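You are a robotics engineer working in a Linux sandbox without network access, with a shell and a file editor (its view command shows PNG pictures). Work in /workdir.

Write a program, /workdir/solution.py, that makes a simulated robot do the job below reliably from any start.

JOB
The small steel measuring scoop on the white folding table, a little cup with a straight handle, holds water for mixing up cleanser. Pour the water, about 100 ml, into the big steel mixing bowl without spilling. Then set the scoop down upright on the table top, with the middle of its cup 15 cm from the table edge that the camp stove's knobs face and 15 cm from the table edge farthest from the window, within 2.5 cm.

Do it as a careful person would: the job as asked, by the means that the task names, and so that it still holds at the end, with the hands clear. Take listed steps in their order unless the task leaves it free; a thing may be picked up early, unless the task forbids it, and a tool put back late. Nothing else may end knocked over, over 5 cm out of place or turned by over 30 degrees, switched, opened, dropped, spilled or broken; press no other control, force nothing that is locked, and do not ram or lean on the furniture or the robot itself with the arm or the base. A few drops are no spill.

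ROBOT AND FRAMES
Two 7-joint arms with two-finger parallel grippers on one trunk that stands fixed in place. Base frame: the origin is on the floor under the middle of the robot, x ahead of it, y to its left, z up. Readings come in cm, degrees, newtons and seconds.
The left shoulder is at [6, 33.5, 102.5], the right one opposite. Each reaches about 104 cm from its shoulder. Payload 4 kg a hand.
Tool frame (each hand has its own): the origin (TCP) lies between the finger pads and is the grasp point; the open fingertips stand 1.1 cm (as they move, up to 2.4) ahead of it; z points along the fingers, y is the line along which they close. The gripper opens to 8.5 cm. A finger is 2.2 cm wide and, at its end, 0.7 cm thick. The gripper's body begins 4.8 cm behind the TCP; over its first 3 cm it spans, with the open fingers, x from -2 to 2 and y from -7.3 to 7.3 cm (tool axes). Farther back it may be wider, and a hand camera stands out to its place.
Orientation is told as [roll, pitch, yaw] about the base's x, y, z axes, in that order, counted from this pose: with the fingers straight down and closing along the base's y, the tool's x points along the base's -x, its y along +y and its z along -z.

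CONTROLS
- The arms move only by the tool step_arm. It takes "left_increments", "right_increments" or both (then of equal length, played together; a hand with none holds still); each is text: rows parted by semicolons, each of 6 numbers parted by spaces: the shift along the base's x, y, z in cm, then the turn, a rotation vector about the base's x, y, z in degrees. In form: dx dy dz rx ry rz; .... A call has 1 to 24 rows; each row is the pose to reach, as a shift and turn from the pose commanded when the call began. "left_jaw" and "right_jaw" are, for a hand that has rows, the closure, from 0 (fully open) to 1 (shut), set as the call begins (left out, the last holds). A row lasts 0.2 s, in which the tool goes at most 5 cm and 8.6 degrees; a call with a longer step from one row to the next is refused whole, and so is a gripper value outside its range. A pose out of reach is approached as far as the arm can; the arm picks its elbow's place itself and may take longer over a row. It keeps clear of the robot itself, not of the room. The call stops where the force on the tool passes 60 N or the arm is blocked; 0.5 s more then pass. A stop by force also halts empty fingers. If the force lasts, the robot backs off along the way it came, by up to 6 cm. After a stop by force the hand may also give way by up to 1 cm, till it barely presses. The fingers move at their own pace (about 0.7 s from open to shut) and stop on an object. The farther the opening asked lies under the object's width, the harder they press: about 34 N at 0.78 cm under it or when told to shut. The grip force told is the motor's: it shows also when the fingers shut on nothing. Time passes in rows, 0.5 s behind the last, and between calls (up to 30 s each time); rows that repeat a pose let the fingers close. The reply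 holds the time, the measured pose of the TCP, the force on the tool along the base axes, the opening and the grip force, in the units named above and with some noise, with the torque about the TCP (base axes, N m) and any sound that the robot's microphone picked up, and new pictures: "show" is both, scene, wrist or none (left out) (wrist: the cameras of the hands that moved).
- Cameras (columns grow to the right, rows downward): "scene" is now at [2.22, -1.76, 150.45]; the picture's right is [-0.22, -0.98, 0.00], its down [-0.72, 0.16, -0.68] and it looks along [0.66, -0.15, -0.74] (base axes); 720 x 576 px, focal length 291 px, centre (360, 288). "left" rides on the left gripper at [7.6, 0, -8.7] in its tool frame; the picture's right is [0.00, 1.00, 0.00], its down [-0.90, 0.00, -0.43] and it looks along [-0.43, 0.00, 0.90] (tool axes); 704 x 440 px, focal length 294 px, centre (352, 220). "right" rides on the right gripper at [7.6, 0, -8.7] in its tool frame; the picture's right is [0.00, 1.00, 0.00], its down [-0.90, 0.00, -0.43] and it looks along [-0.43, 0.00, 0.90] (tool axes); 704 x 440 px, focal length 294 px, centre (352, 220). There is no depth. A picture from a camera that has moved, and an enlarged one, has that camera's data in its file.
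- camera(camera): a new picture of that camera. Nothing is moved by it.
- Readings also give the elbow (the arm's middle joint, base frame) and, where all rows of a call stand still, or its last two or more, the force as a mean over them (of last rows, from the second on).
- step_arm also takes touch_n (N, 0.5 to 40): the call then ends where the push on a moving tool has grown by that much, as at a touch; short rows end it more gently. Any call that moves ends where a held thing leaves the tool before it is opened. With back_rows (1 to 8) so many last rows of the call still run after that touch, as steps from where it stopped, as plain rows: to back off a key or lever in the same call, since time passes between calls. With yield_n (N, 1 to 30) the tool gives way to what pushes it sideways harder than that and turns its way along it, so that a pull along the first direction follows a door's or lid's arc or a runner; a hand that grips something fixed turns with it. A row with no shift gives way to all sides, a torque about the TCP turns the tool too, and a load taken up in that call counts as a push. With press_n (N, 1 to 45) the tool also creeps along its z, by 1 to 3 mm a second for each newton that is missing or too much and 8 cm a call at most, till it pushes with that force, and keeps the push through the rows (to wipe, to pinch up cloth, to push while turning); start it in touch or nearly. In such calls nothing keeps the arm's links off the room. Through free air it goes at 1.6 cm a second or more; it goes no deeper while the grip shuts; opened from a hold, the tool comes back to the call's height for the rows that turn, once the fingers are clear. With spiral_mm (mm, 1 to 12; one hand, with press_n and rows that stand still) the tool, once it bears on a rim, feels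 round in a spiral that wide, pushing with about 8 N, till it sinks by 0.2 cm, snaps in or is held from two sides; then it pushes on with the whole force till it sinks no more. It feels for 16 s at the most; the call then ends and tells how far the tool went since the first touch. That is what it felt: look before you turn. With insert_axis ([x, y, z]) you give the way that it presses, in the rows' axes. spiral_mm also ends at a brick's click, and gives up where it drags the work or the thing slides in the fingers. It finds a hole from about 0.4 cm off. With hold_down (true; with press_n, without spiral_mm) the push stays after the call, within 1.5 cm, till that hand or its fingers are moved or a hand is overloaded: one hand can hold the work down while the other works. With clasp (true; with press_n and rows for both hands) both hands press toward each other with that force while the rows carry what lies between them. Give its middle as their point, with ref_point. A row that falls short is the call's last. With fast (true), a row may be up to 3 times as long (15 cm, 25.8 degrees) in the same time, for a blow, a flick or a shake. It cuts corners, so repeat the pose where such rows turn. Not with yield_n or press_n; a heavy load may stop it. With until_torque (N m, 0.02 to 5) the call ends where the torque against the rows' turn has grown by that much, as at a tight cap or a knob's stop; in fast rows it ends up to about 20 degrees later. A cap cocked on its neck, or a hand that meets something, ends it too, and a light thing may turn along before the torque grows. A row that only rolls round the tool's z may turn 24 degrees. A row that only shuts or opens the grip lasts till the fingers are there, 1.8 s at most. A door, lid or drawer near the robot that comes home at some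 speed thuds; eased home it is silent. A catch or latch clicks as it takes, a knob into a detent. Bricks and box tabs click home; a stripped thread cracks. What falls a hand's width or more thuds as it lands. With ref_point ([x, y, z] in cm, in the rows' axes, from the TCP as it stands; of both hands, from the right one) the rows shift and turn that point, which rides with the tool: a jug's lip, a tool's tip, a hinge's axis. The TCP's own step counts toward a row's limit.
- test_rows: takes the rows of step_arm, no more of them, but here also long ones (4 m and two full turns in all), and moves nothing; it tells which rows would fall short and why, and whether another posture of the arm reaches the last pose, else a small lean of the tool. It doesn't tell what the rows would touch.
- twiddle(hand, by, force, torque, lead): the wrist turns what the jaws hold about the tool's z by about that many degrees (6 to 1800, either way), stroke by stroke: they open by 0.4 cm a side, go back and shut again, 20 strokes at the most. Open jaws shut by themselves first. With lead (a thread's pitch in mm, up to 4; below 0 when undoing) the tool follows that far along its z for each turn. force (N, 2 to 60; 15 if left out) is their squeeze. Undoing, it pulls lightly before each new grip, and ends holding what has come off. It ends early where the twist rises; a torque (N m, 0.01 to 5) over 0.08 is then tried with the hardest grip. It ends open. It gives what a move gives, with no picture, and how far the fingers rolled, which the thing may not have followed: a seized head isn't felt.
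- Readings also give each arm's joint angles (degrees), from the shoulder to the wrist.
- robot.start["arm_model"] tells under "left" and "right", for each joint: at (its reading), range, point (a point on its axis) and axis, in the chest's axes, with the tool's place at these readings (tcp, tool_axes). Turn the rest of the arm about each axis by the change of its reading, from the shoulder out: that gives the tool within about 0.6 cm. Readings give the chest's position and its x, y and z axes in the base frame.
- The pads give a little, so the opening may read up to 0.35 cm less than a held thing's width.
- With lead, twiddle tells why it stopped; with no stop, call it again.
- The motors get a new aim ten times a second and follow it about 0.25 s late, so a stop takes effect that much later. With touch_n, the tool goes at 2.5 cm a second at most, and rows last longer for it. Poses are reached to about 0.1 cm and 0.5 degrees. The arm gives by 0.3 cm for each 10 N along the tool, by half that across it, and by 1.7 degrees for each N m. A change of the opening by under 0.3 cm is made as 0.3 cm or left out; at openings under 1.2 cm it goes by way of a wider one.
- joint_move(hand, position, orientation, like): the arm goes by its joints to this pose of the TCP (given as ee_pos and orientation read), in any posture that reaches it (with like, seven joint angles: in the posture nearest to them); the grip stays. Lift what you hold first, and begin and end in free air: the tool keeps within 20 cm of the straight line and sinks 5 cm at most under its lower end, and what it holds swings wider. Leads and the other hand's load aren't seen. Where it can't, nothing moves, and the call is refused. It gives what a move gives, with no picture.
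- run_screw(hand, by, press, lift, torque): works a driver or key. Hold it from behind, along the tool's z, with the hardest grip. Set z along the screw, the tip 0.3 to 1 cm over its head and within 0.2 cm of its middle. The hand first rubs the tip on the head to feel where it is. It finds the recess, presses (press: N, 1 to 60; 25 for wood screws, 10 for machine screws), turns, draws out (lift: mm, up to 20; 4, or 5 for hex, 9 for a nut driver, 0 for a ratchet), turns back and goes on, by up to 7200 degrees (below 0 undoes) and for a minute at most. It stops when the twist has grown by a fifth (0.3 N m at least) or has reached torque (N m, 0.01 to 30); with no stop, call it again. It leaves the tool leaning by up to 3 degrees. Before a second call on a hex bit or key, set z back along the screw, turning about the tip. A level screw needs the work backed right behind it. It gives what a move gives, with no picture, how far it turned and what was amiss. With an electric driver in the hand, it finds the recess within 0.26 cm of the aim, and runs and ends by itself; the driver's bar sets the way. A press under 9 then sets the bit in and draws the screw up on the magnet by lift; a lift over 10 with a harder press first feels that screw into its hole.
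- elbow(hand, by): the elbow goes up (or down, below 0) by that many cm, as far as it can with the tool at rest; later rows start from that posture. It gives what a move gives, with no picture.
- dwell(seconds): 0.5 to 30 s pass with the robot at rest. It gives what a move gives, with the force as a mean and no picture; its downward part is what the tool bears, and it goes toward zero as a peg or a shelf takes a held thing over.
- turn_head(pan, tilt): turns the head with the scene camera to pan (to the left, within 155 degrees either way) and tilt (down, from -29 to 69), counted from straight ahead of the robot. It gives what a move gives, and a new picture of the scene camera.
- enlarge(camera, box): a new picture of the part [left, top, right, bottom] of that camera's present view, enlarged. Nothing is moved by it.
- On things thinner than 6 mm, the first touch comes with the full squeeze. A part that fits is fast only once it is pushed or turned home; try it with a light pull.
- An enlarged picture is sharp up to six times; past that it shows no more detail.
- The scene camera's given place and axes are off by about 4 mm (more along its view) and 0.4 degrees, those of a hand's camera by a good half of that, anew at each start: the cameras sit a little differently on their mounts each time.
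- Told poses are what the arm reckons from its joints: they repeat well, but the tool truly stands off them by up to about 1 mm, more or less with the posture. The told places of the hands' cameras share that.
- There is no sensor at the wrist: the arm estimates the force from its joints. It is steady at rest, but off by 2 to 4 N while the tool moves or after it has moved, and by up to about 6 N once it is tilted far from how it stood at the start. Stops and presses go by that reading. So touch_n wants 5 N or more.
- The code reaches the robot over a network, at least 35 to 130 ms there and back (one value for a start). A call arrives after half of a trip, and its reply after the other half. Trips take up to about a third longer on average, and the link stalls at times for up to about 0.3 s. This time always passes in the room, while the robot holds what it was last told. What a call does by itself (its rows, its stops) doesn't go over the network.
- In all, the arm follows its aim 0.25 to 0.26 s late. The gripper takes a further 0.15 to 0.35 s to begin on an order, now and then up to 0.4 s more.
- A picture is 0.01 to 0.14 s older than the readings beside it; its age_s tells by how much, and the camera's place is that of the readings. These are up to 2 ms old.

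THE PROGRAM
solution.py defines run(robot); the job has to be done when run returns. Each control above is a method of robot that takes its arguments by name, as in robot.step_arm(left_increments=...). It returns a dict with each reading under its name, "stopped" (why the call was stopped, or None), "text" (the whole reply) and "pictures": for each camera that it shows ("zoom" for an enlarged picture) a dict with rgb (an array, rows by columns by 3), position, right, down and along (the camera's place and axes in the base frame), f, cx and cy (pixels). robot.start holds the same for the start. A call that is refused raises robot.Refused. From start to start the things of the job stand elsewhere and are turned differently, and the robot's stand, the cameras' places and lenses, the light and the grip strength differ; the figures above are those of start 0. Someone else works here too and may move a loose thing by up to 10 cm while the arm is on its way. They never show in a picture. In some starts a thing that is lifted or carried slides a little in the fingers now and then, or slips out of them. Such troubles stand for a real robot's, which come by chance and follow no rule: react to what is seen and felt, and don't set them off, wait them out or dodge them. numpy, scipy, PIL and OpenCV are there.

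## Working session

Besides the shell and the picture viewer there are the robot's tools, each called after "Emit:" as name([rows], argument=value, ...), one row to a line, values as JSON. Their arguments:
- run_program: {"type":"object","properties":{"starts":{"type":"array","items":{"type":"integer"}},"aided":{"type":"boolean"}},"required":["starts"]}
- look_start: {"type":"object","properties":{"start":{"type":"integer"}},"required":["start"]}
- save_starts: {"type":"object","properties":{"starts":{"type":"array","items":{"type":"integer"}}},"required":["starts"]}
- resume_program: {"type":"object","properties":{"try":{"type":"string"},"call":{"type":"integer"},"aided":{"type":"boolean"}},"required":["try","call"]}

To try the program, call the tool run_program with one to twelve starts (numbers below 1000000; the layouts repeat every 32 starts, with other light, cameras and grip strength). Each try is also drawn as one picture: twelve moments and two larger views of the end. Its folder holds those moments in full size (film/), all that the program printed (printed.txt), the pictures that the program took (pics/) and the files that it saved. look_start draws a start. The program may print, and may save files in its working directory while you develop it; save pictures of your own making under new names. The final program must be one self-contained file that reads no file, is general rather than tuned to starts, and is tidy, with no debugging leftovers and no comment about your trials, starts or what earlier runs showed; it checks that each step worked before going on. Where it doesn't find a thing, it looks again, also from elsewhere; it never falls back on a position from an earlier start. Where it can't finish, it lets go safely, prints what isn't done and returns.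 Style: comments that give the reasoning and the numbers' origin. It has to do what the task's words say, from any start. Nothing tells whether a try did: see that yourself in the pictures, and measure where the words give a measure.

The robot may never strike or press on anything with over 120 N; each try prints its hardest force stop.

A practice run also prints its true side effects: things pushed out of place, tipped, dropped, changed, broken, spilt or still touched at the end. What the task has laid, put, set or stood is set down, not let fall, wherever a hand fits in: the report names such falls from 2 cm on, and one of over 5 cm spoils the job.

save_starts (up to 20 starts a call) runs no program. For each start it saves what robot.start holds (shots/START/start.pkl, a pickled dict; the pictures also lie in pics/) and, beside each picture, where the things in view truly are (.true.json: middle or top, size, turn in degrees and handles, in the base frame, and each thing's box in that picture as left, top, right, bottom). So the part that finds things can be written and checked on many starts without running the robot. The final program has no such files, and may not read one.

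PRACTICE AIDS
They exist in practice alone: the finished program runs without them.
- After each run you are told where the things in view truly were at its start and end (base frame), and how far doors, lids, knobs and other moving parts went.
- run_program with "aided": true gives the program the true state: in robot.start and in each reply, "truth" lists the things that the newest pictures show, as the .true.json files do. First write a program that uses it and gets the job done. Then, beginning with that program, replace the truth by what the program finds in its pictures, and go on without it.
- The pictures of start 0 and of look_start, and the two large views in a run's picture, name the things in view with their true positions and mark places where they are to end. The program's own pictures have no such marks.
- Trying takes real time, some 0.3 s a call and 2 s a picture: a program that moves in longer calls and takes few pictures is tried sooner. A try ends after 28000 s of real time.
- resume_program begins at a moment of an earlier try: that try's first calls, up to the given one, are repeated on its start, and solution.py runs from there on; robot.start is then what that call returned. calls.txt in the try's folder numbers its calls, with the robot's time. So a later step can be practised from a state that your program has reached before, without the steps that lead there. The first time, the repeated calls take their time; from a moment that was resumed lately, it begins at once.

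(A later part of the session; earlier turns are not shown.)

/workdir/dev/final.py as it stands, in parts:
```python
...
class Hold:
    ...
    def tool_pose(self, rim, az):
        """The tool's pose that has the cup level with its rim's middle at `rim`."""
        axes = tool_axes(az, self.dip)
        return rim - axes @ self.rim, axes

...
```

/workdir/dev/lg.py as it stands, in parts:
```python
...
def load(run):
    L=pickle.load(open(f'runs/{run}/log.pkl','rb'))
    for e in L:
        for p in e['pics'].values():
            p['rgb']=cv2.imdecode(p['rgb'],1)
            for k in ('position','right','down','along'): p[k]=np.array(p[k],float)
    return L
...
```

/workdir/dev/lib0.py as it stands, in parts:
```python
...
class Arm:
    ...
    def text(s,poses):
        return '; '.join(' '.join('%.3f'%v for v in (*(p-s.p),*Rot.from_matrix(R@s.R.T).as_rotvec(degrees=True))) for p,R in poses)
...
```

Emit:
run_program(starts=[700000,700003,700009], aided=true)

```text
start 700000: the program ran to its end; ended at 135 s after 77 calls; force stops 0; side effects: none; picture: runs/034_start700000/film.png
truly, at the start (base frame, cm): measuring cup middle [63.3, 1.6, 76.6], turned 135.0 degrees; steel mixing bowl middle [79.1, -20.9, 77.9], turned -45.0 degrees; glass pot lid middle [75.9, 34.4, 103.9], turned -97.0 degrees; berry skin middle [49.1, 1.3, 74.2], turned -5.0 degrees; left burner knob middle [68.3, 18.9, 78.8], turned to 0.0 degrees (shut 0.0, open 160.0); stock pot middle [75.9, 34.3, 92.0], turned -45.0 degrees
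truly, at the end (base frame, cm): measuring cup middle [45.3, 12.6, 76.6], turned -159.0 degrees; steel mixing bowl middle [79.1, -20.9, 77.9], turned -45.0 degrees; berry skin middle [49.1, 1.3, 74.2], turned -5.0 degrees; igniter button middle [74.9, 12.7, 79.2], slid to -0.0 (shut 0.0, open 0.6); left burner knob middle [68.3, 18.9, 78.8], turned to 0.0 degrees (shut 0.0, open 160.0)
truly, parts that move: left burner knob turns from 0 (shut) to 160 (open) degrees: 0 at the start, 0 to 0 on the way, 0 at the end; igniter button slides from 0 (shut) to 6 (open) mm: -0 at the start, -0 to -0 on the way, -0 at the end; right burner knob turns from 0 (shut) to 160 (open) degrees: 0 at the start, 0 to 0 on the way, 0 at the end; right wind shield turns from 90 (shut) to 0 (open) degrees: 0 at the start, 0 to 0 on the way, 0 at the end; left wind shield turns from 90 (shut) to 0 (open) degrees: 0 at the start, 0 to 0 on the way, 0 at the end
The scoop stands 15.2 cm from the knobs' edge and 15.1 cm from the edge farthest from the window.
The water is in the bowl.

start 700003: the program ran to its end; ended at 101 s after 51 calls; force stops 0; side effects: none; picture: runs/034_start700003/film.png
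truly, at the start (base frame, cm): measuring cup middle [51.7, 10.5, 76.6], turned 135.0 degrees; steel mixing bowl middle [79.1, -20.8, 77.9], turned -45.0 degrees; glass pot lid middle [75.9, 34.5, 103.9], turned -97.0 degrees; berry skin middle [49.1, 1.3, 74.2], turned -5.0 degrees
truly, at the end (base frame, cm): measuring cup middle [48.6, 17.9, 76.6], turned 98.0 degrees; steel mixing bowl middle [79.1, -20.8, 77.9], turned -45.0 degrees; berry skin middle [49.1, 1.3, 74.2], turned -5.0 degrees; igniter button middle [74.9, 12.7, 79.2], slid to -0.0 (shut 0.0, open 0.6); left burner knob middle [68.3, 19.0, 78.8], turned to 0.0 degrees (shut 0.0, open 160.0)
truly, parts that move: igniter button slides from 0 (shut) to 6 (open) mm: -0 at the start, -0 to -0 on the way, -0 at the end; right burner knob turns from 0 (shut) to 160 (open) degrees: 0 at the start, 0 to 0 on the way, 0 at the end; left burner knob turns from 0 (shut) to 160 (open) degrees: 0 at the start, 0 to 0 on the way, 0 at the end; left wind shield turns from 90 (shut) to 0 (open) degrees: 0 at the start, 0 to 0 on the way, 0 at the end; right wind shield turns from 90 (shut) to 0 (open) degrees: 0 at the start, 0 to 0 on the way, 0 at the end
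The scoop stands 14.9 cm from the knobs' edge and 15.0 cm from the edge farthest from the window.
The water is in the bowl.

start 700009: the program ran to its end; ended at 99 s after 50 calls; force stops 0; side effects: none; picture: runs/034_start700009/film.png
truly, at the start (base frame, cm): measuring cup middle [55.5, -5.4, 76.6], turned 135.0 degrees; steel mixing bowl middle [77.0, -21.5, 77.9], turned -44.0 degrees; glass pot lid middle [72.3, 30.9, 103.9], turned -97.0 degrees; left burner knob middle [64.8, 15.4, 78.8], turned to 0.0 degrees (shut 0.0, open 160.0); berry skin middle [45.6, -2.3, 74.2], turned -5.0 degrees; stock pot middle [72.4, 30.7, 92.0], turned -45.0 degrees; igniter button middle [71.4, 9.2, 79.2], slid to -0.0 (shut 0.0, open 0.6); right burner knob middle [77.6, 2.6, 78.8], turned to 0.0 degrees (shut 0.0, open 160.0); stove grate middle [79.4, 23.8, 81.4], turned -45.0 degrees; left wind shield middle [62.5, 47.4, 90.1], turned to 0.0 degrees (shut 90.0, open 0.0)
truly, at the end (base frame, cm): measuring cup middle [41.7, 8.8, 76.6], turned -157.0 degrees; steel mixing bowl middle [77.0, -21.5, 77.9], turned -44.0 degrees; berry skin middle [45.6, -2.3, 74.2], turned -5.0 degrees; berry skin middle [43.0, -3.4, 74.0], turned -4.0 degrees; left wind shield middle [62.5, 47.4, 90.1], turned to 0.0 degrees (shut 90.0, open 0.0); igniter button middle [71.4, 9.2, 79.2], slid to -0.0 (shut 0.0, open 0.6); left burner knob middle [64.8, 15.4, 78.8], turned to 0.0 degrees (shut 0.0, open 160.0)
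truly, parts that move: left burner knob turns from 0 (shut) to 160 (open) degrees: 0 at the start, 0 to 0 on the way, 0 at the end; igniter button slides from 0 (shut) to 6 (open) mm: -0 at the start, -0 to -0 on the way, -0 at the end; right burner knob turns from 0 (shut) to 160 (open) degrees: 0 at the start, 0 to 0 on the way, 0 at the end; left wind shield turns from 90 (shut) to 0 (open) degrees: 0 at the start, 0 to 0 on the way, 0 at the end; right wind shield turns from 90 (shut) to 0 (open) degrees: 0 at the start, 0 to 0 on the way, 0 at the end
The scoop stands 15.0 cm from the knobs' edge and 15.1 cm from the edge farthest from the window.
The water is in the bowl.
```

```bash
cd /workdir && cp dev/final.py solution.py && python3 dev/an.py 034 && python3 - <<'E'
import pickle,sys,numpy as np
sys.path.insert(0,'dev')
from per import tool_pose
for s in (700000,700003,700009):
    L=pickle.load(open(f'runs/034_start{s}/log.pkl','rb')); last=None
    print('==',s)
    for i,e in enumerate(L):
        if e.get('right_ee_pos'): last=e
        if any(k in e['tag'] for k in ('tighten','lift')) and e['name']!='camera' or ('lift' in e['tag']):
            c=e['T']['measuring cup']; p,R=tool_pose(last)
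            print(i,e['name'][:6],e['tag'][-40:],last['t'],'z',round(p[2],1),'w',last['right_gripper_width'],'F',last['right_grasp_force'],c and (np.round(R.T@(np.array(c['centre'])-p),1).tolist(),c['tilt'],c['foot_top_z'][0]),(e.get('stopped') or '')[:60])
E
```

```text
034_start700000 t 134.0 goal err 0.2 tilt 0 slide (2.1, 0) grip (64, 154) |  15.2  15.1  The water is in the bowl. 
034_start700003 t 99.8 goal err 0.6 tilt 0 slide (0.1, 1) grip (63, 49) |  14.9  15.0  The water is in the bowl. 
034_start700009 t 98.3 goal err 0.4 tilt 0 slide (0.2, 0) grip (64, 154) |  15.0  15.1  The water is in the bowl. 
== 700000
16 step_a do_round/pick_up/tighten 29.0 z 76.8 w 7.72 F 5.4 ([-3.6, -1.7, -1.5], 0, 74.0) 
17 step_a do_round/pick_up/tighten 30.6 z 76.8 w 7.75 F 18.8 ([-3.6, -1.7, -1.5], 0, 74.0) 
19 step_a do_round/lift/carry 32.6 z 78.3 w 7.75 F 19.0 ([-3.6, -1.7, -1.4], 1, 75.3) 
20 camera do_round/lift/check_hold 32.6 z 78.3 w 7.75 F 19.0 ([-3.6, -1.7, -1.5], 1, 75.3) 
21 step_a do_round/lift/carry 37.4 z 86.1 w 7.75 F 19.5 ([-4.5, -1.7, 0.3], 0, 81.1) 
22 camera do_round/lift/check_hold 37.4 z 86.1 w 7.75 F 19.5 ([-4.4, -1.7, 0.4], 0, 81.1) 
23 step_a do_round/lift/stand_at/carry 39.2 z 82.7 w 7.75 F 19.7 ([-4.5, -1.7, 0.4], 0, 77.7) 
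24 camera do_round/lift/stand_at/check_hold 39.2 z 82.7 w 7.75 F 19.7 ([-4.5, -1.7, 0.4], 0, 77.7) 
25 step_a do_round/lift/stand_at/carry 40.8 z 80.2 w 7.75 F 19.5 ([-4.4, -1.7, 0.4], 0, 75.3) 
26 camera do_round/lift/stand_at/check_hold 40.8 z 80.2 w 7.75 F 19.5 ([-4.4, -1.7, 0.4], 0, 75.2) 
27 step_a do_round/lift/stand_at 44.3 z 78.9 w 7.75 F 19.8 ([-4.5, -1.7, 0.4], 0, 74.0) stopped in row 12 (right hand): the force on the tool change
28 step_a do_round/lift/stand_at/let_go 45.7 z 78.9 w 8.53 F 0.0 ([-4.4, -1.7, 0.4], 0, 74.0) 
29 step_a do_round/lift/stand_at/let_go/back_out 48.5 z 87.0 w 8.53 F 0.1 ([-4.4, -1.7, 9.4], 0, 74.0) 
43 step_a do_round/pick_up/tighten 69.2 z 76.8 w 7.72 F 5.5 ([-3.7, -1.7, -1.5], 0, 74.0) 
44 step_a do_round/pick_up/tighten 70.6 z 76.8 w 7.75 F 18.9 ([-3.7, -1.7, -1.5], 0, 74.0) 
46 step_a do_round/lift/carry 72.7 z 78.3 w 7.75 F 19.1 ([-3.7, -1.7, -1.4], 1, 75.3) 
47 camera do_round/lift/check_hold 72.7 z 78.3 w 7.75 F 19.1 ([-3.7, -1.7, -1.4], 1, 75.3) 
48 step_a do_round/lift/carry 77.5 z 86.2 w 7.75 F 19.5 ([-3.7, -1.6, -1.5], 1, 83.1) 
49 camera do_round/lift/check_hold 77.5 z 86.2 w 7.75 F 19.5 ([-3.7, -1.6, -1.5], 1, 83.1) 
== 700003
16 step_a do_round/pick_up/tighten 32.1 z 76.8 w 7.72 F 6.1 ([2.4, -3.2, 1.3], 0, 74.0) 
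17 step_a do_round/pick_up/tighten 33.7 z 76.8 w 7.75 F 21.1 ([2.4, -3.2, 1.3], 0, 74.0) 
19 step_a do_round/lift/carry 35.7 z 78.3 w 7.75 F 21.2 ([2.4, -3.3, 1.3], 1, 75.4) 
20 camera do_round/lift/check_hold 35.7 z 78.3 w 7.75 F 21.2 ([2.4, -3.3, 1.3], 1, 75.4) 
21 step_a do_round/lift/carry 40.5 z 86.3 w 7.75 F 20.8 ([2.4, -3.3, 1.3], 1, 83.4) 
22 camera do_round/lift/check_hold 40.5 z 86.3 w 7.75 F 20.8 ([2.4, -3.3, 1.3], 1, 83.4) 
== 700009
16 step_a do_round/pick_up/tighten 33.7 z 76.7 w 7.73 F 6.1 ([-3.8, -1.8, -1.6], 0, 74.0) 
17 step_a do_round/pick_up/tighten 35.3 z 76.7 w 7.75 F 20.6 ([-3.8, -1.8, -1.6], 0, 74.0) 
19 step_a do_round/lift/carry 37.2 z 78.3 w 7.75 F 20.7 ([-3.9, -1.8, -1.7], 2, 75.1) 
20 camera do_round/lift/check_hold 37.2 z 78.3 w 7.75 F 20.7 ([-3.9, -1.8, -1.7], 2, 75.1) 
21 step_a do_round/lift/carry 42.0 z 86.0 w 7.75 F 20.6 ([-3.8, -1.8, -1.7], 1, 83.0) 
22 camera do_round/lift/check_hold 42.0 z 86.0 w 7.75 F 20.6 ([-3.8, -1.8, -1.7], 1, 83.0) 
```

```bash
cd /workdir && cmp dev/final.py solution.py && cmp solution.py runs/033_start700002/solution.py && echo "final file restored"
```

```text
final file restored
```

Emit:
run_program(starts=[700018,700019])

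```text
start 700018: the program ran to its end; ended at 90 s after 49 calls; force stops 0; side effects: none; picture: runs/035_start700018/film.png
truly, at the start (base frame, cm): measuring cup middle [45.7, 12.7, 76.6], turned 135.0 degrees; steel mixing bowl middle [81.3, -15.7, 77.9], turned -55.0 degrees
truly, at the end (base frame, cm): measuring cup middle [56.4, 18.0, 76.6], turned 93.0 degrees; steel mixing bowl middle [81.3, -15.7, 77.9], turned -55.0 degrees; berry skin middle [56.2, 1.3, 74.2], turned -5.0 degrees; igniter button middle [82.0, 12.7, 79.2], slid to -0.0 (shut 0.0, open 0.6); left burner knob middle [75.4, 19.0, 78.8], turned to 0.0 degrees (shut 0.0, open 160.0)
truly, parts that move: igniter button slides from 0 (shut) to 6 (open) mm: -0 at the start, -0 to -0 on the way, -0 at the end; right burner knob turns from 0 (shut) to 160 (open) degrees: 0 at the start, 0 to 0 on the way, 0 at the end; left burner knob turns from 0 (shut) to 160 (open) degrees: 0 at the start, 0 to 0 on the way, 0 at the end; right wind shield turns from 90 (shut) to 0 (open) degrees: 0 at the start, 0 to 0 on the way, 0 at the end; left wind shield turns from 90 (shut) to 0 (open) degrees: 0 at the start, 0 to 0 on the way, 0 at the end
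The scoop stands 15.0 cm from the knobs' edge and 15.2 cm from the edge farthest from the window.
The water is in the bowl.

start 700019: the program ran to its end; ended at 95 s after 49 calls; force stops 0; side effects: none; picture: runs/035_start700019/film.png
truly, at the start (base frame, cm): measuring cup middle [57.0, 10.7, 76.6], turned 135.0 degrees; steel mixing bowl middle [79.1, -20.8, 77.9], turned -45.0 degrees; glass pot lid middle [75.9, 34.5, 103.9], turned -97.0 degrees; berry skin middle [49.1, 1.3, 74.2], turned -5.0 degrees; left burner knob middle [68.3, 19.0, 78.8], turned to 0.0 degrees (shut 0.0, open 160.0); stock pot middle [75.9, 34.3, 92.0], turned -45.0 degrees; left wind shield middle [66.0, 50.9, 90.1], turned to 0.0 degrees (shut 90.0, open 0.0)
truly, at the end (base frame, cm): measuring cup middle [48.4, 18.1, 76.6], turned 98.0 degrees; steel mixing bowl middle [79.1, -20.8, 77.9], turned -45.0 degrees; berry skin middle [49.1, 1.3, 74.2], turned -5.0 degrees; igniter button middle [74.9, 12.7, 79.2], slid to -0.0 (shut 0.0, open 0.6); left burner knob middle [68.3, 19.0, 78.8], turned to 0.0 degrees (shut 0.0, open 160.0)
truly, parts that move: left burner knob turns from 0 (shut) to 160 (open) degrees: 0 at the start, 0 to 0 on the way, 0 at the end; left wind shield turns from 90 (shut) to 0 (open) degrees: 0 at the start, 0 to 0 on the way, 0 at the end; igniter button slides from 0 (shut) to 6 (open) mm: -0 at the start, -0 to -0 on the way, -0 at the end; right burner knob turns from 0 (shut) to 160 (open) degrees: 0 at the start, 0 to 0 on the way, 0 at the end; right wind shield turns from 90 (shut) to 0 (open) degrees: 0 at the start, 0 to 0 on the way, 0 at the end
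The scoop stands 14.8 cm from the knobs' edge and 14.9 cm from the edge farthest from the window.
The water is in the bowl.
```

```bash
cd /workdir && python3 - <<'E'
import numpy as np
from PIL import Image, ImageDraw
# true end (middle x, y, yaw) and left knob (x, y), as told after the runs
D={700000:(45.4,12.8,-159,68.3,18.9),700002:(44.9,21.8,103,64.8,22.5),700003:(48.6,17.9,97,68.3,19.0),700004:(45.0,14.5,99,64.8,15.4),
700005:(48.2,18.4,99,68.3,19.0),700006:(45.6,5.5,-164,68.3,11.9),700009:(41.5,8.8,-159,64.8,15.4),700010:(41.7,9.0,-157,64.8,15.4),
700011:(48.8,18.4,98,68.3,19.0),700012:(52.2,12.7,-162,75.4,19.0),700015:(52.4,12.9,-162,75.4,19.0),700016:(45.4,12.6,-158,68.3,18.9),
700018:(56.4,18.0,93,75.4,19.0),700019:(48.4,18.1,98,68.3,19.0)}
for s,(x,y,a,kx,ky) in D.items():
    c=np.array([x,y])-4.3*np.array([np.cos(np.radians(a)),np.sin(np.radians(a))]); g=np.array([49.5+kx-68.3,14.2+ky-19])
    print(s,round(np.linalg.norm(c-g),2),end=' | ')
S=list(D)[1:]
sheet=Image.new('RGB',(3*560,5*230))
for i,s in enumerate(S):
    im=Image.open(f"runs/{'035' if s>700016 else '033'}_start{s}/film.png").crop((720,630,1280,860))
    ImageDraw.Draw(im).text((3,215),str(s),fill=(255,255,255))
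    sheet.paste(im,(560*(i%3),230*(i//3)))
sheet.save('dev/end033.png')
E
echo; cmp dev/final.py solution.py && echo final; for d in runs/03[235]_*; do echo -n "$(basename $d):$(grep -c test_rows $d/calls.txt) "; done
```

```text
700000 0.26 | 700002 0.16 | 700003 0.68 | 700004 0.48 | 700005 0.63 | 700006 0.48 | 700009 0.55 | 700010 0.35 | 700011 0.12 | 700012 0.35 | 700015 0.11 | 700016 0.16 | 700018 0.49 | 700019 0.62 | 
final
032_start129:2 032_start135:2 032_start136:7 032_start141:2 032_start142:2 032_start145:2 032_start53:2 032_start54:5 032_start55:2 032_start59:2 032_start62:2 032_start63:2 033_start700000:4 033_start700002:2 033_start700003:2 033_start700004:2 033_start700005:2 033_start700006:2 033_start700009:2 033_start700010:2 033_start700011:2 033_start700012:5 033_start700015:2 033_start700016:2 035_start700018:2 035_start700019:2 
```

View /workdir/dev/end033.png

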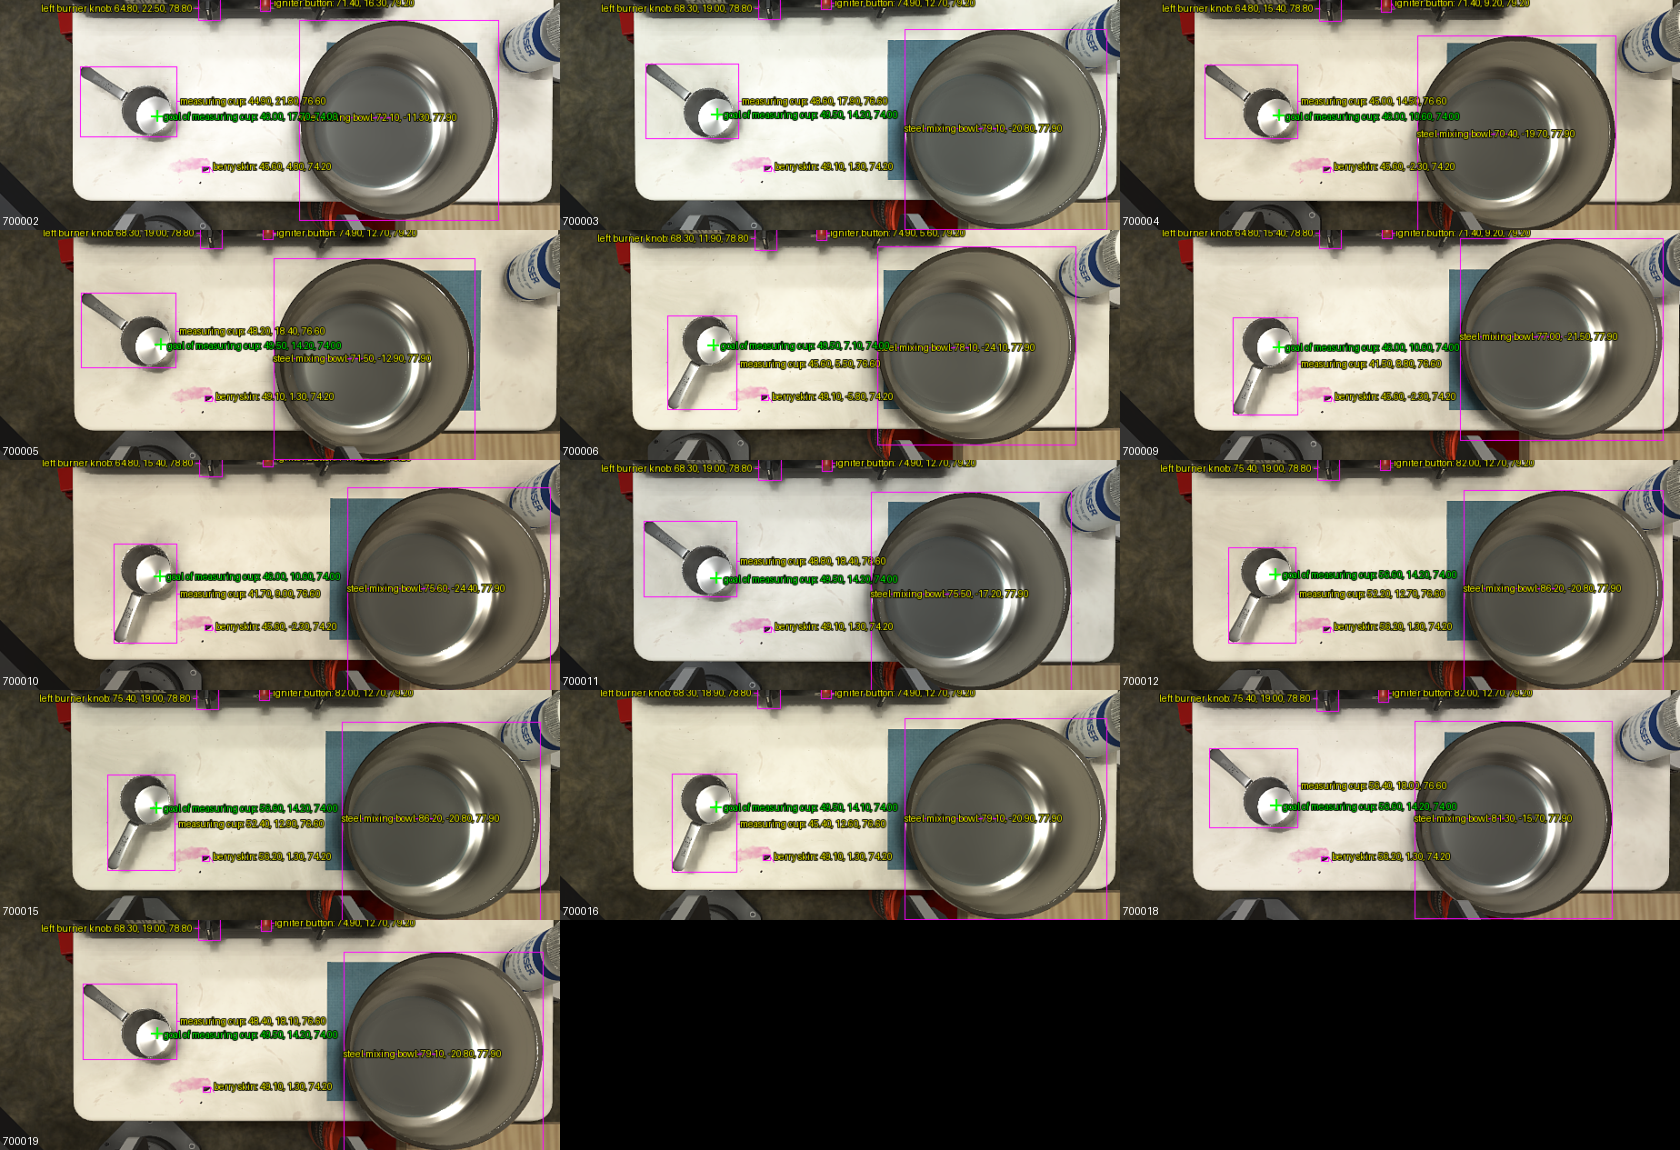

